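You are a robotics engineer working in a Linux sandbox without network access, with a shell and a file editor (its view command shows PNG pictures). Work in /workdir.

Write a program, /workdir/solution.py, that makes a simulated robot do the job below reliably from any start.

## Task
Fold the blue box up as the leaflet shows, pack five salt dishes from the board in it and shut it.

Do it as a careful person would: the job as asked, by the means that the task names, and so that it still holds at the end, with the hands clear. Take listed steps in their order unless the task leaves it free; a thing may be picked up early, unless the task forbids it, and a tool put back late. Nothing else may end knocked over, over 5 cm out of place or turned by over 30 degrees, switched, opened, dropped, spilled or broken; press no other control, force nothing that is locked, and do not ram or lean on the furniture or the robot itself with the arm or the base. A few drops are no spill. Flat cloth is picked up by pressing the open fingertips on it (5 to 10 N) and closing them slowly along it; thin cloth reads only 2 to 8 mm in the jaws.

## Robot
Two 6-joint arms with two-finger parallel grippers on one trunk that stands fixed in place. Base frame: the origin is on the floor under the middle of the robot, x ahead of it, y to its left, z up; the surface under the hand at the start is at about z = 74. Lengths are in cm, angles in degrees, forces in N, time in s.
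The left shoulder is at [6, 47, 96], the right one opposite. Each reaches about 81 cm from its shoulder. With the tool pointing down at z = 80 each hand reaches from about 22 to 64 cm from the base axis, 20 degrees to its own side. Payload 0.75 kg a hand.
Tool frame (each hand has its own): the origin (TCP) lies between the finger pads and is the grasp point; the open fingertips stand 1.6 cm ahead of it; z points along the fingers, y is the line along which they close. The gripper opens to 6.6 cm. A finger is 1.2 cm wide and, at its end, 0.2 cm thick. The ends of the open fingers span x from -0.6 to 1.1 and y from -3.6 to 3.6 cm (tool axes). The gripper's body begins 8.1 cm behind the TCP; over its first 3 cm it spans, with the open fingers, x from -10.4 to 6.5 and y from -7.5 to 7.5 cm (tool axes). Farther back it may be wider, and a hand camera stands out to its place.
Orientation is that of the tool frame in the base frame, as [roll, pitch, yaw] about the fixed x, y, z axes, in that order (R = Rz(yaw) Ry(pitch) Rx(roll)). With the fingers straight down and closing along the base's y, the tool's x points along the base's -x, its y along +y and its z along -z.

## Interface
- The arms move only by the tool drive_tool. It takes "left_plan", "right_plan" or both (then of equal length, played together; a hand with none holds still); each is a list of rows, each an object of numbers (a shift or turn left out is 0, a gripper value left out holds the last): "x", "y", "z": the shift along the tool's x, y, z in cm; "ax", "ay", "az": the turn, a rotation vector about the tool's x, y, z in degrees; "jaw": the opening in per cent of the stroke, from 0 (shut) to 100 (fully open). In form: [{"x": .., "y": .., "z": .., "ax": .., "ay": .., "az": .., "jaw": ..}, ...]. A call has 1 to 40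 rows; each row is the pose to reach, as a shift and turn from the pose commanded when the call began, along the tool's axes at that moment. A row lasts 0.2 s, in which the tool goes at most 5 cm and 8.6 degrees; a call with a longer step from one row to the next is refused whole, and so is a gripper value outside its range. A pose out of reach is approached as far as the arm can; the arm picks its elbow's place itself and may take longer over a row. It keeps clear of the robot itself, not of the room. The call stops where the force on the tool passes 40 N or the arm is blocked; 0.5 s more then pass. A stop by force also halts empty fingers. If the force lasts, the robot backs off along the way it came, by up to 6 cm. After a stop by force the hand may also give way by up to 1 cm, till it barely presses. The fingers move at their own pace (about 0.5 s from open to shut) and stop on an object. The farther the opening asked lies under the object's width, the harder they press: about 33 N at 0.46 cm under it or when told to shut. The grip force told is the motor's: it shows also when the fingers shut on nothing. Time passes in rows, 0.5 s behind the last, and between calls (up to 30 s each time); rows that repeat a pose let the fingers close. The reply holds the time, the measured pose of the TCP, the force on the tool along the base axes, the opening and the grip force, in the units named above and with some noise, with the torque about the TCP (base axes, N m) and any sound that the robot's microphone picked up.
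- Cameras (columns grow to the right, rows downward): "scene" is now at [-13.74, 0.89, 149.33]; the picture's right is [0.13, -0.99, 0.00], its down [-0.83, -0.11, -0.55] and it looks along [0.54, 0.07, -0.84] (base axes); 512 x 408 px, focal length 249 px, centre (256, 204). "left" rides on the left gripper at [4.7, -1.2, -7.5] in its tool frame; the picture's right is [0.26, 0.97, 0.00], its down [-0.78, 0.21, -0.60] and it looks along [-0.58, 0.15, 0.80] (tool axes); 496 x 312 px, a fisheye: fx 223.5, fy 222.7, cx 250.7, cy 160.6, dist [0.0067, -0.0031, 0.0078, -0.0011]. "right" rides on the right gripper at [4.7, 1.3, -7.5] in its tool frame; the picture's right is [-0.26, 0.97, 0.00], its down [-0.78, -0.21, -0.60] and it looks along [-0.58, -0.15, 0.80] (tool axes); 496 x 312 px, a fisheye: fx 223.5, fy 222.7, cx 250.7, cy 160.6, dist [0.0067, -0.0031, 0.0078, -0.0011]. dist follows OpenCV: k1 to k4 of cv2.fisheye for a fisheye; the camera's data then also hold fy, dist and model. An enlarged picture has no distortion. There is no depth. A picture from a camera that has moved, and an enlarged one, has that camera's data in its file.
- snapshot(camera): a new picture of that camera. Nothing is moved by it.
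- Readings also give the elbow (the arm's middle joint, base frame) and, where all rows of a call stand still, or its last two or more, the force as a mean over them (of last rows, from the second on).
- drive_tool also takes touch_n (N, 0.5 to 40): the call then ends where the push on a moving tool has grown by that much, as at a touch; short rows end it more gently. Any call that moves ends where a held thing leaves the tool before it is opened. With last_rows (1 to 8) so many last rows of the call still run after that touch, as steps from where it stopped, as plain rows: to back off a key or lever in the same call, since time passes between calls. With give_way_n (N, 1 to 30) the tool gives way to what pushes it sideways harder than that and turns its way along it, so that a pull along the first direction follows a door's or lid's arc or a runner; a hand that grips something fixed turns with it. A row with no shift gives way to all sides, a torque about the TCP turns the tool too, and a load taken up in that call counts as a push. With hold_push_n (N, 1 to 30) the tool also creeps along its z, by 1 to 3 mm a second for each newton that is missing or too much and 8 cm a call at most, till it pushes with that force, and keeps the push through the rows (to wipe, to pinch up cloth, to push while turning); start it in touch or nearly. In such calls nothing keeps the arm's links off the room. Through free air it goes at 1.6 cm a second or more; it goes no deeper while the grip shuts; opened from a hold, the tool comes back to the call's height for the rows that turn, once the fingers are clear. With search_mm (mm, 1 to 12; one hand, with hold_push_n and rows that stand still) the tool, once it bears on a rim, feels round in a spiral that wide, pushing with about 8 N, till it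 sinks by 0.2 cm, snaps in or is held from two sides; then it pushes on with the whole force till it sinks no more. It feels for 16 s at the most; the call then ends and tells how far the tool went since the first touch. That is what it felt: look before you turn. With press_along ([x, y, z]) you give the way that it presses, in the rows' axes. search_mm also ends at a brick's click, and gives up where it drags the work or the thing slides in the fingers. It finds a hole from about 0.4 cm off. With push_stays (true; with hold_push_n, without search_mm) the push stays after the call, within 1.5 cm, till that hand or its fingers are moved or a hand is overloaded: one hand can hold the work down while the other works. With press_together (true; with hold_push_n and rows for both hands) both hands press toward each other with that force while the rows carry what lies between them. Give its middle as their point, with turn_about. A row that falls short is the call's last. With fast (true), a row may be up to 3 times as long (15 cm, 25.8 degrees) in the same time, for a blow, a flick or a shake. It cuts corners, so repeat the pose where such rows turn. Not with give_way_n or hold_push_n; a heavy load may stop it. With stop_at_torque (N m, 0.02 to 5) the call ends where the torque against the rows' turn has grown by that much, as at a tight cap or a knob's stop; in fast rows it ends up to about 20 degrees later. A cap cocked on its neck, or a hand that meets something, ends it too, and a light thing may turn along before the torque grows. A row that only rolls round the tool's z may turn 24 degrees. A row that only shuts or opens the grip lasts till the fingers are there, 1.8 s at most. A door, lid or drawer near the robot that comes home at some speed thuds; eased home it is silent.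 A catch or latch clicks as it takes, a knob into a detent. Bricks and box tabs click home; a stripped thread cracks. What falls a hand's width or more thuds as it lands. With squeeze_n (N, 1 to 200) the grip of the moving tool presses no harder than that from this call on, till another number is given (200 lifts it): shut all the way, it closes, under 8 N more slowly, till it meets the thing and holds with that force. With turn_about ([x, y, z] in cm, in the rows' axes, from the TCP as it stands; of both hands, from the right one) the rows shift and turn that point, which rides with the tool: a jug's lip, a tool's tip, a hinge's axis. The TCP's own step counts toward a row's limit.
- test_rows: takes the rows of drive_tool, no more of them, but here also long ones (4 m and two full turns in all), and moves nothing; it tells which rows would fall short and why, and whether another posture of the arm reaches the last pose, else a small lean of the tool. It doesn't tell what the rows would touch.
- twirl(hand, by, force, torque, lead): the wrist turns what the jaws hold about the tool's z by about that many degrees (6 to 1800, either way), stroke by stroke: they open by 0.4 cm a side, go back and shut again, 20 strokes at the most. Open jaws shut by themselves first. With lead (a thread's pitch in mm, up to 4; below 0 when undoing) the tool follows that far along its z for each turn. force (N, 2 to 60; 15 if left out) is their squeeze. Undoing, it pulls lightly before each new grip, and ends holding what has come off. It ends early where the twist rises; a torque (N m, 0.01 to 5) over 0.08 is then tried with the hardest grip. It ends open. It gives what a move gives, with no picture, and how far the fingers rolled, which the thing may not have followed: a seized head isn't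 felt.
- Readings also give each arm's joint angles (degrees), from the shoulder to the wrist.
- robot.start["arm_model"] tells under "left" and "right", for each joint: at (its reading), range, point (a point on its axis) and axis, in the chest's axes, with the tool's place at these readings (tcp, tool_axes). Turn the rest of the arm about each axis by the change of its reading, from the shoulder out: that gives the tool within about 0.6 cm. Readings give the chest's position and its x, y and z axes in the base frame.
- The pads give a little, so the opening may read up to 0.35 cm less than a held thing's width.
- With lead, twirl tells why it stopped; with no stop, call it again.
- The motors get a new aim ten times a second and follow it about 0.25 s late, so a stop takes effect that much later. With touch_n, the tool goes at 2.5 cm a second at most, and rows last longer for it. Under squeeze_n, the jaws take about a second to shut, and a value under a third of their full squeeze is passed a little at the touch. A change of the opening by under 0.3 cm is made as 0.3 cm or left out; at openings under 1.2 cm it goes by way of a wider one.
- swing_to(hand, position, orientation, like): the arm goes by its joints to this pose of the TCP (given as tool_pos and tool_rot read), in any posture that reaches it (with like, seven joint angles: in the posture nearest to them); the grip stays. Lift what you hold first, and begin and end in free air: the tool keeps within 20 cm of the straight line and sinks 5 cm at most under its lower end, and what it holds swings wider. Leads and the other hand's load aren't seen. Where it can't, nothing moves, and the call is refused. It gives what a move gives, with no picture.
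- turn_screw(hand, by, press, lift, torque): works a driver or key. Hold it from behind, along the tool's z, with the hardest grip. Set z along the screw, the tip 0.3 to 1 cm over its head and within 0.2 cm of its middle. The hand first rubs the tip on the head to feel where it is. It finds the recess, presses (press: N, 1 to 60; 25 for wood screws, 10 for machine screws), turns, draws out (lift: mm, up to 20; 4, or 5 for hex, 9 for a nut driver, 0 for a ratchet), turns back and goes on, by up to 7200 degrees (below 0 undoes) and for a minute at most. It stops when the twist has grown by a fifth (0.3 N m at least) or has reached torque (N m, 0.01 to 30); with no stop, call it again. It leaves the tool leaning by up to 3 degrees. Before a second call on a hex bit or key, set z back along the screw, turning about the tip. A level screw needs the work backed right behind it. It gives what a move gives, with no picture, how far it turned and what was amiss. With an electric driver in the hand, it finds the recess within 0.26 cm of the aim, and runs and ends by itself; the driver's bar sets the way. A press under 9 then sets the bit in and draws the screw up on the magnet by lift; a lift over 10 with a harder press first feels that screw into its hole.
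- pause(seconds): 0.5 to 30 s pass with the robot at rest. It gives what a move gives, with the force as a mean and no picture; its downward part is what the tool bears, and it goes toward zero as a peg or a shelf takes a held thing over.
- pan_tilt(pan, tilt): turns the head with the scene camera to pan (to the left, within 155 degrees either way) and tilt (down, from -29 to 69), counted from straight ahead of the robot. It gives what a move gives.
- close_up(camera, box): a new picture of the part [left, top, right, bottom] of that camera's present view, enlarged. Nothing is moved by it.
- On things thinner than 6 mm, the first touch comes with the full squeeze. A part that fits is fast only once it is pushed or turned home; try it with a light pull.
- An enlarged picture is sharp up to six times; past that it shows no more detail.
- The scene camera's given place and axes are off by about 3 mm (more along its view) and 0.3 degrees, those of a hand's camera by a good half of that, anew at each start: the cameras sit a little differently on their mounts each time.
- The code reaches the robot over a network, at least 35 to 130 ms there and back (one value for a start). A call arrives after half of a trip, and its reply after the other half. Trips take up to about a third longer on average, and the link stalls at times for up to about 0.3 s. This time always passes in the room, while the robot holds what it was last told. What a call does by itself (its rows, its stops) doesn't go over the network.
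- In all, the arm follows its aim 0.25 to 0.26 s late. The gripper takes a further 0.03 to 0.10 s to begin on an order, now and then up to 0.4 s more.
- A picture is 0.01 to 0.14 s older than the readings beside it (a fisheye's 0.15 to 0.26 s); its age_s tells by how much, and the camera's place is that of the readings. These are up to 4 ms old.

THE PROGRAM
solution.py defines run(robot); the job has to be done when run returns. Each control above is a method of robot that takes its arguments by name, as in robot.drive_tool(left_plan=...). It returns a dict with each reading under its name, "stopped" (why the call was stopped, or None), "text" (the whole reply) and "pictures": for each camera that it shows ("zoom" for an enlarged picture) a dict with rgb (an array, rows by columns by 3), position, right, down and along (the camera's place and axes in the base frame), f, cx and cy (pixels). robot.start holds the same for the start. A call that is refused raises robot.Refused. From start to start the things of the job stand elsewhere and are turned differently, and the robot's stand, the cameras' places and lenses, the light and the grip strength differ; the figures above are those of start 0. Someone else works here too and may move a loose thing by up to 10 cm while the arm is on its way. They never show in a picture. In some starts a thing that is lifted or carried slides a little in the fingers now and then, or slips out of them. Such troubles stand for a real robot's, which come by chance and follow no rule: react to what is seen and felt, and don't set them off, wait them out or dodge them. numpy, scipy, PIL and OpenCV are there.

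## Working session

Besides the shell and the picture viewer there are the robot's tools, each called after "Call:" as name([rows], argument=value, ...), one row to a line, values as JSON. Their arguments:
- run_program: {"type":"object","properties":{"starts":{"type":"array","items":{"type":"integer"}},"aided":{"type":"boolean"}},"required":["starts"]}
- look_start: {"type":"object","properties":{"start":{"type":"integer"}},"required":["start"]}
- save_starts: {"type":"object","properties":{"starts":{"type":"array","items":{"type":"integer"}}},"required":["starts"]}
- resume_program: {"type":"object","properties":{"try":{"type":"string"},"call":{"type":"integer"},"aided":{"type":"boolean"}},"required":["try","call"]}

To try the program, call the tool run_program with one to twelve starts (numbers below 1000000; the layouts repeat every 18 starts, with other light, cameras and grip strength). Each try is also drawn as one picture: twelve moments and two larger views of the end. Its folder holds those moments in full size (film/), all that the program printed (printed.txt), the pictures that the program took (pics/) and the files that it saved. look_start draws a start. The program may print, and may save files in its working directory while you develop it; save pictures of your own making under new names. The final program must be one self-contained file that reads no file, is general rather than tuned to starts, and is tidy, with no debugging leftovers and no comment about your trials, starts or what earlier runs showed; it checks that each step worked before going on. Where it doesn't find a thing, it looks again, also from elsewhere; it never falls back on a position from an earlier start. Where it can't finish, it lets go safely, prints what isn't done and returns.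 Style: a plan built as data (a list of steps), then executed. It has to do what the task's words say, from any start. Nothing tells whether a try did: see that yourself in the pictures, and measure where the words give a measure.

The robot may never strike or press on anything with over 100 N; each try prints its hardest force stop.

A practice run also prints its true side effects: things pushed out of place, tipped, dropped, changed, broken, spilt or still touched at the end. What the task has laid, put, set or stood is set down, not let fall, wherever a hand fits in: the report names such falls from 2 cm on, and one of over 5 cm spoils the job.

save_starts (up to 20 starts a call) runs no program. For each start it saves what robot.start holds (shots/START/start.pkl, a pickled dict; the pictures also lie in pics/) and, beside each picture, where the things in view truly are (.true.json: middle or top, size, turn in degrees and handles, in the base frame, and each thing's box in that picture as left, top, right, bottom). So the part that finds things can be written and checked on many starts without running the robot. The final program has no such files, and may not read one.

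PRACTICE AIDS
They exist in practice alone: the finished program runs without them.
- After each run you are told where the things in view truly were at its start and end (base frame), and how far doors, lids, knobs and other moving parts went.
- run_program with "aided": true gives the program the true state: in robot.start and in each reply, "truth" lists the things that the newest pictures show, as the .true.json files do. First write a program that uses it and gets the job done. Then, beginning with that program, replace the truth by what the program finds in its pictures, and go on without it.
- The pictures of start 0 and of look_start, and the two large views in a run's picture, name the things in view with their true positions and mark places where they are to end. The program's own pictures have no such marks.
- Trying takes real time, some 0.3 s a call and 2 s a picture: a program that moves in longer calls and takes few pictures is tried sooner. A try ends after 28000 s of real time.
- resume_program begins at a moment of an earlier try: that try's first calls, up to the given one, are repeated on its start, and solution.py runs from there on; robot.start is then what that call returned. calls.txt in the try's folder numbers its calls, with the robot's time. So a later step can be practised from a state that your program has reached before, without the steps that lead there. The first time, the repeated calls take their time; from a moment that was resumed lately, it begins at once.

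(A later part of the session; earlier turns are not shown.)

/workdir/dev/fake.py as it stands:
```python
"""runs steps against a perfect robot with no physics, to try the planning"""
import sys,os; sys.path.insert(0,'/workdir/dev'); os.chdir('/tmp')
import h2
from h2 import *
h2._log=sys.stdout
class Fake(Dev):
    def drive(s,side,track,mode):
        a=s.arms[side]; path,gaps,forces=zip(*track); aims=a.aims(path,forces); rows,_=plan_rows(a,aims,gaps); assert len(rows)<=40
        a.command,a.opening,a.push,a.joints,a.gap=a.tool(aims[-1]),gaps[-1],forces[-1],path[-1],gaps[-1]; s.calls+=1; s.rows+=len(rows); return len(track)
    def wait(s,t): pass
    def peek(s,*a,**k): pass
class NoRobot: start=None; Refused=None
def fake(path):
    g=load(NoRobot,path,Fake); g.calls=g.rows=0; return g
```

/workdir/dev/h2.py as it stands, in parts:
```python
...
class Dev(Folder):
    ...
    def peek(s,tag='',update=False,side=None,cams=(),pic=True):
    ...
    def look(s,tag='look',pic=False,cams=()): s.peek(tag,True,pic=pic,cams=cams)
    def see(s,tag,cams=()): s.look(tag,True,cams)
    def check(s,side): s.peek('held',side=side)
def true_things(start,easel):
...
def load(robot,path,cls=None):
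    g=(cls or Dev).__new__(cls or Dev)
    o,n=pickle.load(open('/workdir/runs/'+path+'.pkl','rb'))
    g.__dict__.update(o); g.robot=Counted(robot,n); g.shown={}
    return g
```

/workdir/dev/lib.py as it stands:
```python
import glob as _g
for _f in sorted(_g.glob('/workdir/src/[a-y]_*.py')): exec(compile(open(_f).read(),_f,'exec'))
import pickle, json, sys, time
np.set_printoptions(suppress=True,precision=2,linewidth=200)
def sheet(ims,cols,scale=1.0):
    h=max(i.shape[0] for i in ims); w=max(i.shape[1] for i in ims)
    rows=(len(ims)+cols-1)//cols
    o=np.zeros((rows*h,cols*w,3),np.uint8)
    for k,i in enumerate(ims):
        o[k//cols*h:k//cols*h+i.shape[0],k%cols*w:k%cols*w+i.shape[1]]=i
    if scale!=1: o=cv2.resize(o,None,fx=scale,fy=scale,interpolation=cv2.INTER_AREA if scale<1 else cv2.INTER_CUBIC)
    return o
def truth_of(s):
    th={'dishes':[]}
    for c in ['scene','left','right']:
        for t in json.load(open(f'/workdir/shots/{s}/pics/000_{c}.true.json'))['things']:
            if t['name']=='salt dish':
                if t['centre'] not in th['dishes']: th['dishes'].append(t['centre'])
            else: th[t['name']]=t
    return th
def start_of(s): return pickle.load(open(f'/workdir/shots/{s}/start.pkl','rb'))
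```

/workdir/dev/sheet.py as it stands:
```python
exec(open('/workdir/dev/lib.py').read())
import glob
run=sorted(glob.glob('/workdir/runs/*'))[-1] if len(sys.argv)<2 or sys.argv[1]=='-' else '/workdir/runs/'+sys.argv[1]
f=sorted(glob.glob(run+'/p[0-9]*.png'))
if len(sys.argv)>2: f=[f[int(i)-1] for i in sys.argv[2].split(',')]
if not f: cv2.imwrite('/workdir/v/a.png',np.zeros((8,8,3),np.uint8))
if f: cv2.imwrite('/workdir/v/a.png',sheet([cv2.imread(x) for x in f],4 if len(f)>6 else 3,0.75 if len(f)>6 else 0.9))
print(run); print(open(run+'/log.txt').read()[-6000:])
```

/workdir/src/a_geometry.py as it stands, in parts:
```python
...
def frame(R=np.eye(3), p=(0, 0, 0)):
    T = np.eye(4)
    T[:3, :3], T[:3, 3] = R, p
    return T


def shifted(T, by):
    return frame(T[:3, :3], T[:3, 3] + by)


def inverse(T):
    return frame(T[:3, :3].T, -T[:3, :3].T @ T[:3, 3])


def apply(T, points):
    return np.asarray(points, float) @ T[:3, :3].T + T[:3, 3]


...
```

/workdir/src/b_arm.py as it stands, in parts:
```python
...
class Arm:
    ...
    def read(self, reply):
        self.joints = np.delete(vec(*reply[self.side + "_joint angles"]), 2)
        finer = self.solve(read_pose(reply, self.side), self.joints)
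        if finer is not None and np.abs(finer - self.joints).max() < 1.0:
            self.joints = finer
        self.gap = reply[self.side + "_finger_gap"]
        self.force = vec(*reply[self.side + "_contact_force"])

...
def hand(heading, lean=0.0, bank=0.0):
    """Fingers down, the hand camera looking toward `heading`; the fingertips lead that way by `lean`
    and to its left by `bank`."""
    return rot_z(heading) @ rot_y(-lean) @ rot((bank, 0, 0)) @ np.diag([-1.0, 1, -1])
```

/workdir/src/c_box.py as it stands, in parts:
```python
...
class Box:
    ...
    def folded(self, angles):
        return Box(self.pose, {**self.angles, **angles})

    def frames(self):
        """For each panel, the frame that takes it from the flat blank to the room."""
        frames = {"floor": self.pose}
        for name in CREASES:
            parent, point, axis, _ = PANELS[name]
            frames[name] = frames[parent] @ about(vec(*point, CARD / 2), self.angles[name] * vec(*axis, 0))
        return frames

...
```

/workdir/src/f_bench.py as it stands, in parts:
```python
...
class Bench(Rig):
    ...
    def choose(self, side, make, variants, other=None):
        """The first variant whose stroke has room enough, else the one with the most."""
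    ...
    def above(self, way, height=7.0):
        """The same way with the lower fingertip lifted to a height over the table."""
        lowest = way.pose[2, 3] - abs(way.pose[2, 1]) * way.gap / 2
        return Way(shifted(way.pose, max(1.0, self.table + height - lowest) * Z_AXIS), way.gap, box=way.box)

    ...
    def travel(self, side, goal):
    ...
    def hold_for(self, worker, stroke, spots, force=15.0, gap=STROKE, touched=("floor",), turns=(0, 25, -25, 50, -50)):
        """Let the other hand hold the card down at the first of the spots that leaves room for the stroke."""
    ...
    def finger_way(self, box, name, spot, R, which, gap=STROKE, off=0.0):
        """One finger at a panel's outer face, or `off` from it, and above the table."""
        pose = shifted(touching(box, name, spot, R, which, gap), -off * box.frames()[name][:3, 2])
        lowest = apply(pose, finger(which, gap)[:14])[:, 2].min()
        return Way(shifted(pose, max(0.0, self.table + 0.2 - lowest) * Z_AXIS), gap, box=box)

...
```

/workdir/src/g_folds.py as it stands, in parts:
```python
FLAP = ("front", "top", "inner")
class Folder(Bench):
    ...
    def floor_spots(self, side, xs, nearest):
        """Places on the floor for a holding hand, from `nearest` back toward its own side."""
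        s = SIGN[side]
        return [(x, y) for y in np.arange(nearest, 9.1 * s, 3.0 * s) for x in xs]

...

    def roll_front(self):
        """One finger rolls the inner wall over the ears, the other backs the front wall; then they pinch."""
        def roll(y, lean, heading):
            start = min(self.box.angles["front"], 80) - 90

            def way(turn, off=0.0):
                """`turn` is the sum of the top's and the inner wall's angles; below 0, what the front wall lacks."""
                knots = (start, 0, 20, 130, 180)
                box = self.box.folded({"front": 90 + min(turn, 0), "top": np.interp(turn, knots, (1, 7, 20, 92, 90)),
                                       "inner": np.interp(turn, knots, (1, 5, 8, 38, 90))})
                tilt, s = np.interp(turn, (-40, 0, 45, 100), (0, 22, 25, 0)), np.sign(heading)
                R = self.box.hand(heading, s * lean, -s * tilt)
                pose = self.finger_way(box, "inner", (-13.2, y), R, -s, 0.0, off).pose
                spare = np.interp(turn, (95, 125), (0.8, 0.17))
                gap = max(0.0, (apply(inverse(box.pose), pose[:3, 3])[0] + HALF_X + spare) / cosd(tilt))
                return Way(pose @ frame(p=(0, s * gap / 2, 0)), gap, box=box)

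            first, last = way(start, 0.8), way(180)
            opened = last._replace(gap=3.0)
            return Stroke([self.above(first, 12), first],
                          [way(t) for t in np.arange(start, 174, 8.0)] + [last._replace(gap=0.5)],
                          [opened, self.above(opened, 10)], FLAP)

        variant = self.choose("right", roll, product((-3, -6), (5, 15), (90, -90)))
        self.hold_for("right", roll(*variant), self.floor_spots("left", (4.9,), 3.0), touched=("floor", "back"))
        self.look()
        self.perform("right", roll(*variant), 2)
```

```bash
cd /workdir; python3 dev/sheet.py
```

```text
/workdir/runs/045_start8
   right lever 1.0 [45  5]
   left pin 1.2 [ -7.3   1.   25.   24.  -12. ]
[203] look [35.5, -13.4] 4 tilt 0 | lfe=81 rs=80 rfe=84 rbe=90
[211] held [33.7, -13.7] 3 tilt 41 | front=40 ls=83 tip [ -0.98 -13.53   6.84] F [ 10.   4. -15.] gap 0.21
[215] levered [35.5, -13.2] 5 tilt 0 | front=10
   right under_flap 1.4 [-12.4  30.   10.  -12. ]
   left holder 1.5 [  4.5   6.  -25.   24. ]
[219] look [35.5, -13.2] 5 tilt 0 | lbe=83
[225] held [35.3, -12.9] 4 tilt 0 | front=89 top=5 inner=3 ls=82 lfe=89 rfe=89 tip [-7.62 -8.78  8.3 ] F [-11.  -5.   2.] gap 6.59
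[228] raised [35.3, -12.9] 4 tilt 0 | front=50 lfe=81 rfe=84
   right roll 1.0 [-3  5 90]
   left holder 1.4 [  4.9   6.  -50.   36. ]
[234] look [35.3, -12.9] 4 tilt 0 | 
[239] roll [73.  5.  3.] [35.3, -12.9] 4 tilt 0 | front=74 top=2 lfe=86 rfe=86 tip [-8.53 -2.97  6.95] F [ 6.  9. -8.] gap 0.00
[241] roll [90. 17.  7.] [35.3, -12.9] 4 tilt 0 | front=93 top=9 inner=7 lfe=107 rfe=106 tip [-6.13 -2.89  6.79] F [-1.  2. 10.] gap 1.91
[243] roll [90. 38. 15.] [35.3, -12.9] 4 tilt 0 | front=100 top=15 inner=12 ls=72 lfe=133 rfe=148 tip [-5.51 -2.74  5.77] F [-11. -12.  11.] gap 3.28
[245] roll [90. 59. 24.] [35.3, -12.9] 4 tilt 0 | front=104 top=38 ls=70 lfe=145 tip [-4.81 -2.66  5.03] F [ -9. -10.   9.] gap 3.91
[247] roll [90. 80. 33.] [35.3, -12.9] 4 tilt 0 | top=53 rfe=144 tip [-4.23 -2.66  4.68] F [-10. -15.  26.] gap 3.36
NOTE 248 stopped in row 3 (right hand): the force on the tool passed its limit at 43 N (the reading []
NOTE 250 stopped in row 4 (right hand): the force on the tool passed its limit at 40 N (the reading []
[253] roll [90. 91. 52.] [35.3, -12.8] 4 tilt 0 | front=92 top=132 inner=9 lfe=168 rs=71 rfe=168 tip [-4.95 -3.14  1.45] F [ 7.  4. 10.] gap 2.44
[255] roll [90. 90. 90.] [35.3, -12.8] 4 tilt 0 | front=84 top=142 inner=6 lfe=164 rfe=164 tip [-5.41 -3.17  1.55] F [16. 11. -6.] gap 2.04
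[259] rolled [35.3, -12.9] 4 tilt 0 | front=60 top=82 lfe=97 rfe=97
```

View /workdir/v/a.png

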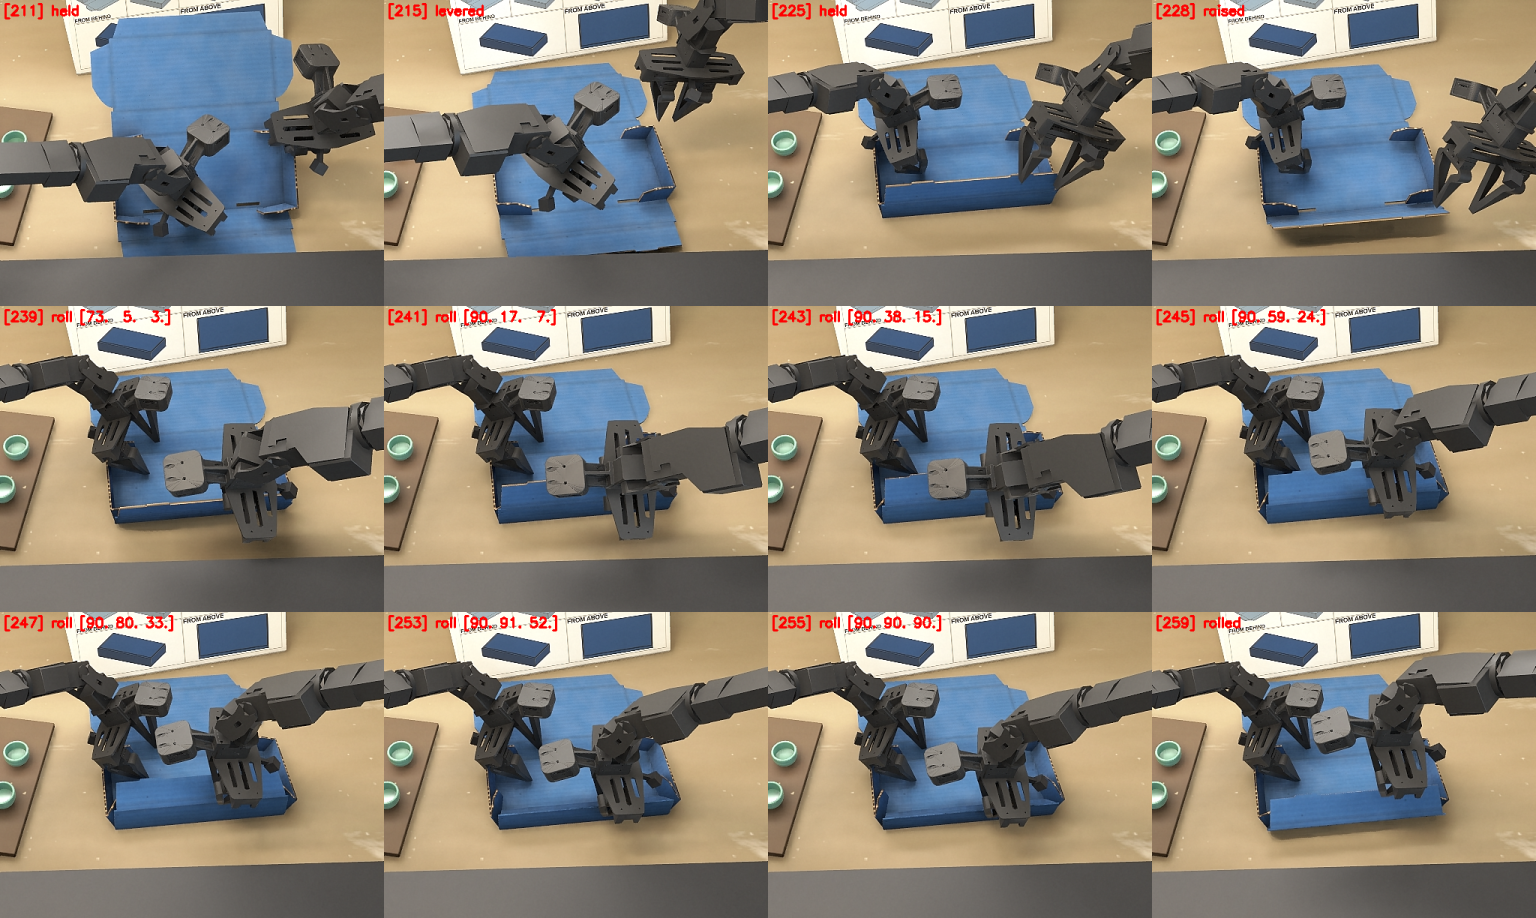

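```bash
cd /workdir; python3 - <<'E'
s=open('src/g_folds.py').read()
i=s.index("    def roll_front(self):")
s=s[:i]+'''    def curl_front(self):
        """Pinch the inner wall and bend it over, so that rolling it does not push the front wall past the ears."""
        def curl(tilt, y, lean, heading):
            s = np.sign(heading)

            def way(front, top, gap=0.0, slack=0.0):
                box = self.box.folded({"front": front, "top": top, "inner": min(top, 10)})
                R = box.hand(heading, s * lean, -s * (front + top + box.angles["inner"] - 90 + slack))
                return Way(frame(R, apply(box.frames()["inner"], (-TOP_END - 0.5, y, CARD / 2))), gap, box=box)

            upright = way(84, 3)
            edge = apply(inverse(self.box.pose) @ self.box.frames()["inner"], (-TAB_END, y, 0))
            astride = Way(shifted(upright.pose, self.box.pose[:3, 0] * (edge[0] + HALF_X + 2.6)), STROKE, box=self.box)
            bent = [way(84 - 44 * t, 3 + (tilt + 32) * t, slack=5) for t in np.linspace(0.1, 1, 8)]
            opened = way(48, 50, 2.5)
            return Stroke([self.above(astride, 11), astride],
                          [upright._replace(gap=2.0), upright, upright, upright] + bent,
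                          [way(48, 50), opened, opened._replace(pose=opened.pose @ frame(p=(0, 0, -5.5)))], FLAP)

        variant = self.choose("right", curl, product((50, 42), (-3, -6), (5, 15, 25), (90, -90)))
        self.hold_for("right", curl(*variant), self.floor_spots("left", (4.9,), 3.0), touched=("floor", "back"))
        self.look()
        self.perform("right", curl(*variant), 7)

    def roll_front(self):
        """One finger rolls the inner wall over the ears, the other backs the front wall; then they pinch."""
        def roll(y, lean, heading):
            s, start = np.sign(heading), [self.box.angles[name] for name in FLAP]
            R = self.box.hand(heading, s * lean)
            shapes = [start, (82, start[1] + 14, 10), (88, 85, 15), (90, 100, 30), (90, 100, 55), (90, 92, 82)]

            def way(t, off=0.0):
                angles = [np.interp(t, range(len(shapes)), values) for values in zip(*shapes)]
                box = self.box.folded(dict(zip(FLAP, angles)))
                pose = self.finger_way(box, "inner", (-13.2, y), R, -s, 0.0, off).pose
                spare = np.interp(t, (2, 3), (0.8, 0.17))
                gap = max(0.0, apply(inverse(box.pose), pose[:3, 3])[0] + HALF_X + spare)
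                return Way(pose @ frame(p=(0, s * gap / 2, 0)), gap, box=box)

            first, last = way(0, 0.8), way(5)
            opened = last._replace(gap=3.0)
            return Stroke([self.above(first, 12), first],
                          [way(t) for t in np.linspace(0.25, 5, 20)] + [last._replace(gap=0.3)] * 4,
                          [opened, self.above(opened, 10)], FLAP)

        variant = self.choose("right", roll, product((-3, -6), (5, 15), (90, -90)))
        self.hold_for("right", roll(*variant), self.floor_spots("left", (4.9,), 3.0), touched=("floor", "back"))
        self.look()
        self.perform("right", roll(*variant), 2)


'''
open('src/g_folds.py','w').write(s)
s=open('dev/h2.py').read()
s=s.replace("    def check(s,side): s.peek('held',side=side)",'''    every=0; watch=FLAP
    def check(s,side): s.peek('held',side=side)
    def perform(g,side,stroke,wait,speed=4.0):
        if not g.every: return super().perform(side,stroke,wait,speed)
        g.travel(side,stroke.enter[0]); g.go(side,stroke.enter[1:],settle=1)
        for k in range(0,len(stroke.work),g.every):
            w=stroke.work[k:k+g.every]; g.go(side,w,speed=speed,mode=LOADED); g.peek('%s'%np.round([w[-1].box.angles[n] for n in g.watch]),side=side)
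        g.wait(wait); g.go(side,stroke.leave,speed=8,mode=LOADED)''')
open('dev/h2.py','w').write(s)
E
cat > solution.py <<'E'
import sys; sys.path.insert(0,'/workdir/dev')
from h2 import *
def run(robot):
    g=load(robot,'045_start8/c228'); g.every=4
    g.curl_front(); g.see('curled',('right',))
    g.roll_front(); g.see('rolled',('right',))
E
python3 - <<'E'
exec(open('/workdir/dev/fake.py').read())
g=fake('045_start8/c228'); g.curl_front(); g.box.angles.update(front=50,top=50); g.roll_front()
E
```

```text
Traceback (most recent call last):
  File "<stdin>", line 2, in <module>
  File "/workdir/src/g_folds.py", line 138, in curl_front
    variant = self.choose("right", curl, product((50, 42), (-3, -6), (5, 15, 25), (90, -90)))
  File "/workdir/src/f_bench.py", line 39, in choose
    raise Trouble(f"the {side} hand has no room for its work")
h2.Trouble: the right hand has no room for its work
```

Call:
resume_program(try="045_start8", call=228, aided=true)

```text
start 8: the program crashed; ended at 337 s after 0 calls; force stops 0; side effects: gift box is still touched; gift box back is still touched; picture: runs/046_start8/film.png
truly, at the start (base frame, cm): blue box middle [35.4, -13.8, 74.1], turned -86.0 degrees; salt dish middle [46.4, 22.6, 76.4], turned -100.0 degrees; blue box inside top [35.6, -13.8, 74.3], turned -86.0 degrees; salt dish middle [33.2, 17.3, 76.4], turned -100.0 degrees; salt dish middle [38.5, 24.0, 76.4], turned -100.0 degrees; salt dish middle [41.1, 15.8, 76.4], turned -100.0 degrees; salt dish middle [30.6, 25.5, 76.4], turned -100.0 degrees; board middle [37.8, 20.3, 74.6], turned -100.0 degrees; blue box left side middle [34.2, 1.3, 74.1], turned to 0.0 degrees (shut 90.0, open 0.0); blue box left back ear middle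 [42.3, 1.9, 74.1], turned to 0.0 degrees (shut 90.0, open 0.0); blue box left front ear middle [26.0, 0.6, 74.1], turned to 0.0 degrees (shut 90.0, open 0.0); blue box back wall middle [43.5, -13.1, 74.1], turned to -0.0 degrees (shut 90.0, open 0.0); blue box front wall middle [27.3, -14.4, 74.1], turned to -0.0 degrees (shut 90.0, open 0.0); blue box wall top middle [25.0, -14.6, 74.1], turned to -0.0 degrees (shut 90.0, open 0.0); blue box inner wall middle [22.8, -14.8, 74.1], turned to 0.0 degrees (shut 90.0, open 0.0); blue box left lid wing middle [50.3, 1.6, 74.1], turned to 0.0 degrees (shut 90.0, open 0.0)
truly, at the end (base frame, cm): blue box middle [35.3, -12.9, 74.1], turned -86.0 degrees; salt dish middle [46.4, 22.6, 76.4], turned -100.0 degrees; blue box inside top [35.5, -12.9, 74.3], turned -86.0 degrees; salt dish middle [33.2, 17.3, 76.4], turned -100.0 degrees; salt dish middle [38.5, 24.0, 76.4], turned -100.0 degrees; salt dish middle [41.1, 15.8, 76.4], turned -100.0 degrees; salt dish middle [30.6, 25.5, 76.4], turned -100.0 degrees; blue box left back ear middle [40.7, -1.3, 76.4], turned to 82.7 degrees (shut 90.0, open 0.0); blue box back wall middle [43.4, -12.4, 74.1], turned to 0.1 degrees (shut 90.0, open 0.0); blue box left side middle [34.4, 0.5, 76.1], turned to 81.7 degrees (shut 90.0, open 0.0); blue box right front ear middle [30.0, -24.4, 76.5], turned to 84.1 degrees (shut 90.0, open 0.0); blue box left front ear middle [28.4, -2.3, 76.4], turned to 81.3 degrees (shut 90.0, open 0.0); blue box lid middle [51.0, -11.9, 74.2], turned to -0.0 degrees (shut 90.0, open 0.0); blue box front wall middle [27.9, -13.4, 75.6], turned to 49.5 degrees (shut 90.0, open 0.0); blue box left lid wing middle [50.3, 2.2, 74.2], turned to 0.0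 degrees (shut 90.0, open 0.0); blue box inner wall middle [25.1, -13.6, 79.2], turned to 1.4 degrees (shut 90.0, open 0.0)
truly, parts that move: blue box left side turns from 90 (shut) to 0 (open) degrees: 0 at the start, 0 to 83.4 on the way, 81.7 at the end; blue box left back ear turns from 90 (shut) to 0 (open) degrees: 0 at the start, 0 to 82.7 on the way, 82.7 at the end; blue box left front ear turns from 90 (shut) to 0 (open) degrees: 0 at the start, 0 to 89.4 on the way, 81.3 at the end; blue box back wall turns from 90 (shut) to 0 (open) degrees: -0 at the start, -0.1 to 0.1 on the way, 0.1 at the end; blue box front wall turns from 90 (shut) to 0 (open) degrees: -0 at the start, -0 to 89.2 on the way, 49.5 at the end; blue box wall top turns from 90 (shut) to 0 (open) degrees: -0 at the start, -0 to 4.7 on the way, 4.7 at the end; blue box inner wall turns from 90 (shut) to 0 (open) degrees: 0 at the start, 0 to 3.2 on the way, 1.4 at the end; blue box left lid wing turns from 90 (shut) to 0 (open) degrees: 0 at the start, 0 to 0 on the way, 0 at the end
Traceback (most recent call last):
  File "solution.py", line 5, in run
    g.curl_front(); g.see('curled',('right',))
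    ~~~~~~~~~~~~^^
  File "/workdir/src/g_folds.py", line 138, in curl_front
    variant = self.choose("right", curl, product((50, 42), (-3, -6), (5, 15, 25), (90, -90)))
  File "/workdir/src/f_bench.py", line 39, in choose
    raise Trouble(f"the {side} hand has no room for its work")
h2.Trouble: the right hand has no room for its work
```

```bash
cd /workdir; python3 dev/sheet.py
```

```text
/workdir/runs/046_start8
```

View /workdir/v/a.png

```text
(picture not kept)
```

```bash
cd /workdir; ls; ls src dev; wc -l src/*.py dev/*.py; cat solution.py
```

```text
dev
pics
runs
shots
solution.py
src
start0
v
dev:
__pycache__
base0.py
cal1.py
cal2.py
conv.py
fake.py
fr.py
fr2.py
fr3.py
h2.py
harness.py
kin.py
kp.py
lib.py
sheet.py
steps1.py
steps2.py
t1.py
t2.py
t3.py
tools.py
x_rig.py

src:
a_geometry.py
b_arm.py
c_box.py
c_hand.py
d_vision.py
e_rig.py
f_bench.py
g_folds.py
  100 src/a_geometry.py
  144 src/b_arm.py
  114 src/c_box.py
   62 src/c_hand.py
  205 src/d_vision.py
  155 src/e_rig.py
  153 src/f_bench.py
  169 src/g_folds.py
   36 dev/base0.py
   69 dev/cal1.py
   18 dev/cal2.py
   17 dev/conv.py
   14 dev/fake.py
   12 dev/fr.py
   19 dev/fr2.py
   12 dev/fr3.py
   72 dev/h2.py
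  102 dev/harness.py
   32 dev/kin.py
   17 dev/kp.py
   21 dev/lib.py
    8 dev/sheet.py
   40 dev/steps1.py
  160 dev/steps2.py
   18 dev/t1.py
   17 dev/t2.py
    2 dev/t3.py
   24 dev/tools.py
   80 dev/x_rig.py
 1892 total
import sys; sys.path.insert(0,'/workdir/dev')
from h2 import *
def run(robot):
    g=load(robot,'045_start8/c228'); g.every=4
    g.curl_front(); g.see('curled',('right',))
    g.roll_front(); g.see('rolled',('right',))
```

```bash
cd /workdir; cat src/a_geometry.py src/b_arm.py src/c_box.py src/c_hand.py
```

```text
import re
from collections import namedtuple
from itertools import product

import cv2
import numpy as np
from scipy.ndimage import map_coordinates
from scipy.optimize import least_squares
from scipy.spatial import ConvexHull
from scipy.spatial.distance import cdist
from scipy.spatial.transform import Rotation


class Trouble(Exception):
    """A step did not work and cannot be put right."""


# ---------------------------------------------------------------- geometry (cm, degrees)

X_AXIS, Y_AXIS, Z_AXIS = np.eye(3)


def vec(*values):
    return np.array(values, float)


def unit(v):
    return v / np.maximum(np.linalg.norm(v, axis=-1, keepdims=True), 1e-12)


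def sind(a):
    return np.sin(np.radians(a))


def cosd(a):
    return np.cos(np.radians(a))


def wrap(a):
    return (a + 180.0) % 360.0 - 180.0


def rot(rotvec):
    return cv2.Rodrigues(np.radians(np.asarray(rotvec, float)))[0]


def rotvec(R):
    return Rotation.from_matrix(R).as_rotvec(degrees=True)


def rot_y(a):
    c, s = cosd(a), sind(a)
    return np.array([[c, 0, s], [0, 1, 0], [-s, 0, c]])


def rot_z(a):
    c, s = cosd(a), sind(a)
    return np.array([[c, -s, 0], [s, c, 0], [0, 0, 1]])


def frame(R=np.eye(3), p=(0, 0, 0)):
    T = np.eye(4)
    T[:3, :3], T[:3, 3] = R, p
    return T


def shifted(T, by):
    return frame(T[:3, :3], T[:3, 3] + by)


def inverse(T):
    return frame(T[:3, :3].T, -T[:3, :3].T @ T[:3, 3])


def apply(T, points):
    return np.asarray(points, float) @ T[:3, :3].T + T[:3, 3]


def nudge(six):
    """A small shift and turn as a frame."""
    return frame(rot(six[3:]), six[:3])


def about(point, turn):
    """The frame that turns by a rotation vector about a point."""
    R = rot(turn)
    return frame(R, point - R @ point)


def blend(A, B, t):
    R = A[:3, :3] @ rot(t * rotvec(A[:3, :3].T @ B[:3, :3]))
    return frame(R, (1 - t) * A[:3, 3] + t * B[:3, 3])


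def apart(A, B):
    """Distance and angle between two frames."""
    c = (np.trace(A[:3, :3].T @ B[:3, :3]) - 1) / 2
    return np.linalg.norm(A[:3, 3] - B[:3, 3]), np.degrees(np.arccos(np.clip(c, -1, 1)))


# ---------------------------------------------------------------- the arms

SIDES = ("left", "right")
SIGN = {"left": 1, "right": -1}
UPPER_ARM, FOREARM, WRIST_TO_TCP = vec(6, 0, 30), 30.0, 19.97
JOINT_LOW, JOINT_HIGH = vec(-172, -100, 6, -172, -100, -172), vec(172, 68, 172, 172, 122, 172)
TIP = frame(p=(0.25, 0, 1.6))       # midway between the fingertips, in the tool frame
STROKE = 6.6
STICTION = vec(0.14, 1.2, 0.4, 0.12, 0.27, 0.15)        # by how much a moving joint trails its aim
STIFFNESS = vec(75, 460, 400, 135, 65, 18)              # of the joints, N cm per degree


def read_pose(reply, side):
    R = Rotation.from_euler("xyz", reply[side + "_tool_rot"], degrees=True).as_matrix()
    return frame(R, reply[side + "_tool_pos"])


def camera_frame(picture):
    axes = np.c_[picture["right"], picture["down"], picture["along"]]
    return frame(Rotation.from_matrix(axes).as_matrix(), picture["position"])


class Arm:
    """One arm: its kinematics, what it was last told, and the errors of its readings."""

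    def __init__(self, side, start):
        self.side, self.spin = side, -SIGN[side]
        self.shoulder = vec(*start["arm_model"][side]["point"][1]) + np.round(start["chest position"], 1)
        self.command = read_pose(start, side)
        self.camera = inverse(self.command) @ camera_frame(start["pictures"][side])
        self.offset = np.zeros(6)       # true joint angles less the readings
        self.mount = np.zeros(6)        # true place of the hand camera on its mount
        self.bias = np.zeros(6)         # further lead that the joints need, whichever way they move
        self.drag = np.zeros(6)         # and the part of it that changes with the way
        self.sense = np.zeros(6)        # the way each joint moved last
        self.read(start)
        self.goal = self.joints         # the readings it was last sent to
        self.push = np.zeros(3)         # the force it was last told to exert
        self.opening = self.gap         # the opening it was last told

    def read(self, reply):
        self.joints = np.delete(vec(*reply[self.side + "_joint angles"]), 2)
        finer = self.solve(read_pose(reply, self.side), self.joints)
        if finer is not None and np.abs(finer - self.joints).max() < 1.0:
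            self.joints = finer
        self.gap = reply[self.side + "_finger_gap"]
        self.force = vec(*reply[self.side + "_contact_force"])

    def links(self, q):
        """Elbow, wrist and tool frame at joint angles q."""
        R = rot_z(self.spin * q[0]) @ rot_y(q[1])
        elbow = self.shoulder + R @ UPPER_ARM
        R = R @ rot_y(q[2]) @ rot_z(self.spin * q[3])
        wrist = elbow + FOREARM * R[:, 2]
        R = R @ rot_y(q[4]) @ rot_z(self.spin * q[5])
        return elbow, wrist, frame(R, wrist + WRIST_TO_TCP * R[:, 2])

    def tool(self, q):
        return self.links(q)[2]

    def solve(self, T, near=None):
        """Joint angles for a tool frame, or None where it is out of reach."""
        w = T[:3, 3] - WRIST_TO_TCP * T[:3, 2] - self.shoulder
        a, b, d = np.linalg.norm(UPPER_ARM), FOREARM, np.linalg.norm(w)
        if not abs(a - b) < d < a + b:
            return None
        heading, crank = np.degrees(np.arctan2(w[1], w[0])), np.degrees(np.arctan2(UPPER_ARM[0], UPPER_ARM[2]))
        lift = np.degrees(np.arctan2(np.hypot(w[0], w[1]), w[2]) - np.arccos((a * a + d * d - b * b) / (2 * a * d))) - crank
        bend = 180 - np.degrees(np.arccos((a * a + b * b - d * d) / (2 * a * b))) + crank
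        M = (rot_z(heading) @ rot_y(lift + bend)).T @ T[:3, :3]
        roll, pitch, twist = np.degrees([np.arctan2(M[1, 2], M[0, 2]), np.arccos(np.clip(M[2, 2], -1, 1)),
                                         np.arctan2(M[2, 1], -M[2, 0])])
        if near is not None and abs(wrap(self.spin * roll - near[3])) > 90:
            roll, pitch, twist = roll + 180, -pitch, twist + 180
        return vec(self.spin * heading, lift, bend, wrap(self.spin * roll), pitch, wrap(self.spin * twist))

    def tip(self, q=None):
        """The true frame of the fingertips."""
        return self.tool((self.joints if q is None else q) + self.offset) @ TIP

    def joints_for(self, tip, near=None):
        """The readings at which the fingertips truly are in this frame."""
        q = self.solve(tip @ inverse(TIP), near)
        return None if q is None else q - self.offset

    def eye(self, q):
        """The true frame of the hand camera at the readings q."""
        return self.tool(q + self.offset) @ self.camera @ nudge(self.mount)

    def limbs(self, q):
        """Points along the forearm."""
        elbow, wrist, _ = self.links(q)
        return np.linspace(wrist, elbow, 9)

    def ease(self, q):
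        """How far the arm is from its limits and its singular postures; 0 at the limit, 1 or more when at ease."""
        span = np.linalg.norm(self.links(q)[1] - self.shoulder)
        return min((59 - span) / 2, (span - 18) / 4, (q[4] - 10) / 6, (q - JOINT_LOW).min() / 4,
                   (JOINT_HIGH - q).min() / 4)

    def resign(self):
        """Take the present posture as the one that was asked for."""
        self.command, self.sense = self.tool(self.joints), np.zeros(6)

    def give(self, q, force):
        """By how much the aims must lead for the fingertips to push with this force."""
        if not np.any(force):
            return np.zeros(6)
        slope = np.array([self.tip(q + d)[:3, 3] - self.tip(q - d)[:3, 3] for d in 0.5 * np.eye(6)])
        return np.degrees(slope @ force) / STIFFNESS

    def lead(self, q):
        """By how much the aims must lead against friction and sag; the shoulder's share grows with the reach."""
        reach = np.linalg.norm((self.links(q)[1] - self.shoulder)[:2]) - 45
        shoulder = (0.019 * self.sense[1] - 0.027) * reach - 0.35
        return self.sense * (STICTION + self.drag) + self.bias + vec(0, shoulder, 0, 0, 0, 0)

    def aims(self, path, forces):
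        """Motor aims along a path of readings."""
        aims, turned = [], self.joints
        for q, force in zip(path, forces):
            step = q - turned
            moves = (step * self.sense > 0) | (np.abs(step) > 0.08)
            self.sense = np.where(moves, np.sign(step), self.sense)
            turned = np.where(moves, q, turned)
            aims.append(q + self.lead(q) + self.give(q, force))
        self.goal = path[-1]
        return aims

    def learn(self, before, joints):
        """Take up what is left between goal and reading, in the given joints."""
        left = np.clip(self.goal - self.joints, -1.0, 1.0)
        telling = (np.abs(self.joints - before) > 0.1) | (left * self.sense > 0)
        left = left * telling * joints
        self.bias += 0.5 * left
        self.drag = np.clip(self.drag + 0.2 * left * self.sense, -0.5 * STICTION, 0.5 * STICTION)


def hand(heading, lean=0.0, bank=0.0):
    """Fingers down, the hand camera looking toward `heading`; the fingertips lead that way by `lean`
    and to its left by `bank`."""
    return rot_z(heading) @ rot_y(-lean) @ rot((bank, 0, 0)) @ np.diag([-1.0, 1, -1])


# ---------------------------------------------------------------- the box
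# Box axes: x from the front wall to the lid, y to the left, z up; the origin is on the table under the floor's middle.

CARD = 0.27
HALF_X, HALF_Y, WALL = 6.14, 13.15, 3.95
EAR_X, FRONT_EAR_END, BACK_EAR_END = 5.85, 10.78, 10.45
SIDE_TOP, TOP_END, INNER_END, TAB_END = 17.0, 10.7, 14.37, 14.67
LID_END, LID_Y, TUCK_END, WING_END = 21.25, 12.72, 24.35, 15.75
BEND_X = HALF_X + WALL


def mirrored(half):
    return half + [(x, -y) for x, y in reversed(half)]


def make_panels():
    """name: (parent, point on the crease, axis of the fold, outline on the flat blank)"""
    panels = {
        "floor": (None, (0, 0), (0, 1), mirrored([(-HALF_X, HALF_Y), (HALF_X, HALF_Y)])),
        "front": ("floor", (-HALF_X, 0), (0, 1), mirrored([(-BEND_X, HALF_Y), (-HALF_X, HALF_Y)])),
        "top": ("front", (-BEND_X, 0), (0, 1), mirrored([(-TOP_END, 12.8), (-BEND_X, 12.8)])),
        "inner": ("top", (-TOP_END, 0), (0, 1), mirrored([(-INNER_END, 5.45), (-TAB_END, 5.6), (-TAB_END, 8.8),
                                                          (-INNER_END, 8.95), (-INNER_END, 12.5), (-TOP_END, 12.8)])),
        "back": ("floor", (HALF_X, 0), (0, -1), mirrored([(HALF_X, HALF_Y), (BEND_X, HALF_Y)])),
        "lid": ("back", (BEND_X, 0), (0, -1), mirrored([(BEND_X, LID_Y), (LID_END, LID_Y)])),
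        "tuck": ("lid", (LID_END, 0), (0, -1), mirrored([(LID_END, 12.15), (TUCK_END, 11.0)])),
    }
    for side, s in SIGN.items():
        for name, parent, point, axis, outline in (
                ("side", "floor", (0, HALF_Y), (s, 0),
                 [(-EAR_X, HALF_Y), (-EAR_X, SIDE_TOP), (EAR_X, SIDE_TOP), (EAR_X, HALF_Y)]),
                ("front ear", side + " side", (-EAR_X, 15), (0, 1),
                 [(-EAR_X, 13.45), (-FRONT_EAR_END, 13.45), (-FRONT_EAR_END, 15.8), (-8.95, 16.8), (-EAR_X, 16.8)]),
                ("back ear", side + " side", (EAR_X, 15), (0, -1),
                 [(EAR_X, 16.8), (8.5, 16.8), (BACK_EAR_END, 15.8), (BACK_EAR_END, 13.45), (EAR_X, 13.45)]),
                ("wing", "lid", (15, LID_Y), (s, 0),
                 [(10.65, LID_Y), (10.75, 13.3), (11.2, 13.95), (12.2, 14.8), (13.95, WING_END), (19.45, WING_END),
                  (20.6, LID_Y)])):
            panels[side + " " + name] = (parent, (point[0], s * point[1]), axis, [(x, s * y) for x, y in outline][::s])
    return panels


PANELS = make_panels()
CREASES = list(PANELS)[1:]
GRID = 20


def panel_masks():
    masks = np.zeros((len(PANELS), 44 * GRID, 38 * GRID), np.uint8)
    for mask, (_, _, _, outline) in zip(masks, PANELS.values()):
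        corners = (np.array(outline) + (17, 19)) * GRID - 0.5
        cv2.fillPoly(mask, [np.round(corners[:, ::-1] * 16).astype(np.int32)], 1, shift=4)
    return masks.astype(bool)


PANEL_MASKS = panel_masks()


def on_panel(name, points):
    """Which of these points of the flat blank lie within a panel's outline."""
    mask = PANEL_MASKS[list(PANELS).index(name)]
    cell = np.floor(np.clip((points[:, :2] + (17, 19)) * GRID, 0, np.array(mask.shape) - 1)).astype(int)
    return mask[cell[:, 0], cell[:, 1]]


def panel_points(name):
    """Points along a panel's outline and across its face."""
    corners = np.c_[PANELS[name][3], np.full(len(PANELS[name][3]), CARD / 2)]
    rim = [np.linspace(a, b, int(np.linalg.norm(b - a) / 0.7) + 1, endpoint=False)
           for a, b in zip(corners, np.roll(corners, -1, 0))]
    grid = np.array(list(product(np.arange(-15, 25, 1.3), np.arange(-16.9, 17, 1.3), [CARD / 2])))
    return np.concatenate(rim + [grid[on_panel(name, grid)]])


PANEL_POINTS = {name: panel_points(name) for name in PANELS}


class Box:
    """Where the box lies and how far each crease is folded."""

    def __init__(self, pose, angles=None):
        self.pose = pose
        self.angles = dict(angles or dict.fromkeys(CREASES, 0.0))

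    def folded(self, angles):
        return Box(self.pose, {**self.angles, **angles})

    def frames(self):
        """For each panel, the frame that takes it from the flat blank to the room."""
        frames = {"floor": self.pose}
        for name in CREASES:
            parent, point, axis, _ = PANELS[name]
            frames[name] = frames[parent] @ about(vec(*point, CARD / 2), self.angles[name] * vec(*axis, 0))
        return frames

    def at(self, *point):
        return apply(self.pose, point)

    def hand(self, heading, lean=0.0, bank=0.0):
        return self.pose[:3, :3] @ hand(heading, lean, bank)

    def tipped(self, name, angle):
        """The box turned about one of the floor's creases, with that panel left lying on the table."""
        _, point, axis, _ = PANELS[name]
        turn = about(vec(*point, CARD / 2), -angle * vec(*axis, 0))
        return Box(self.pose @ turn, {**self.angles, name: angle})

    def points(self, skip=()):
        """Points of all panels, and which of them belong to the panels in `skip`."""
        frames = self.frames()
        return (np.concatenate([apply(frames[name], p) for name, p in PANEL_POINTS.items()]),
                np.concatenate([np.full(len(p), name in skip) for name, p in PANEL_POINTS.items()]))


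# ---------------------------------------------------------------- the hand's shape, in the fingertips' frame

def finger_section(depth, count):
    """Points across the finger on the +y side, its inner face at y = 0."""
    return [(x, y, -depth) for x in np.linspace(-0.5 - 0.37 * depth, 0.5 + 0.21 * depth, count)
            for y in (0.096 * depth, 0.15 + 0.42 * depth)]


def block(x0, x1, y0, y1, z0, z1, spacing=1.4):
    """Points on the faces of a block."""
    low, high = vec(x0, y0, z0), vec(x1, y1, z1)
    axes = [np.linspace(a, b, int(np.ceil((b - a) / spacing)) + 1) for a, b in zip(low, high)]
    points = np.stack(np.meshgrid(*axes), -1).reshape(-1, 3)
    return points[((points == low) | (points == high)).any(1)]


def planes(points):
    return np.unique(ConvexHull(points).equations.round(6), axis=0)


def outside(solid, points):
    """How far the points are at least from a convex solid; negative inside it."""
    return (points @ solid[:, :3].T + solid[:, 3]).max(1)


FINGER = np.concatenate([finger_section(depth, 7) for depth in np.arange(0, 7, 0.12)])
FINGER_COARSE = np.concatenate([finger_section(depth, 3) for depth in np.linspace(0, 8.8, 9)])
BODY_PARTS = [block(-4, 2.6, -7.5, 7.5, -11.4, -8.8), block(2.6, 6.2, -2.8, 2.8, -11, -8.6),
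              block(-11.6, -2.5, -2.2, 2.2, -15.3, -11), block(-2.8, 2.8, -3.2, 3.2, -22, -11.4, 2.0)]
BODY = np.concatenate(BODY_PARTS)
FINGER_SOLID, BODY_SOLIDS = planes(FINGER_COARSE), [planes(part) for part in BODY_PARTS]
LINK_RADIUS = 3.2


def finger(which, gap, points=FINGER):
    return (points + vec(0, gap / 2, 0)) * vec(1, which, 1)


def hand_points(gap):
    return np.r_[finger(1, gap, FINGER_COARSE), finger(-1, gap, FINGER_COARSE), BODY]


def hand_distance(pose, gap, points):
    """How far each point is from the fingers and from the rest of a hand."""
    local = apply(inverse(pose), points)
    body = np.min([outside(solid, local) for solid in BODY_SOLIDS], 0)
    local[:, 1] = np.abs(local[:, 1]) - gap / 2
    return outside(FINGER_SOLID, local), body


def touching(box, name, spot, R, which, gap, face=-1):
    """The frame of the fingertips at which one finger, its tip over a spot of a panel, just touches the panel's
    outer (-1) or inner (1) face. R is the hand's orientation in the room."""
    panel = box.frames()[name]
    local = inverse(panel) @ frame(R)
    local[:3, 3] = vec(*spot, 0) - local[:3, 1] * which * gap / 2
    points = apply(local, finger(which, gap))
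    nearest = (face * points[on_panel(name, points), 2]).min()
    local[2, 3] += (1 + face) * CARD / 2 - face * nearest
    return panel @ local
```

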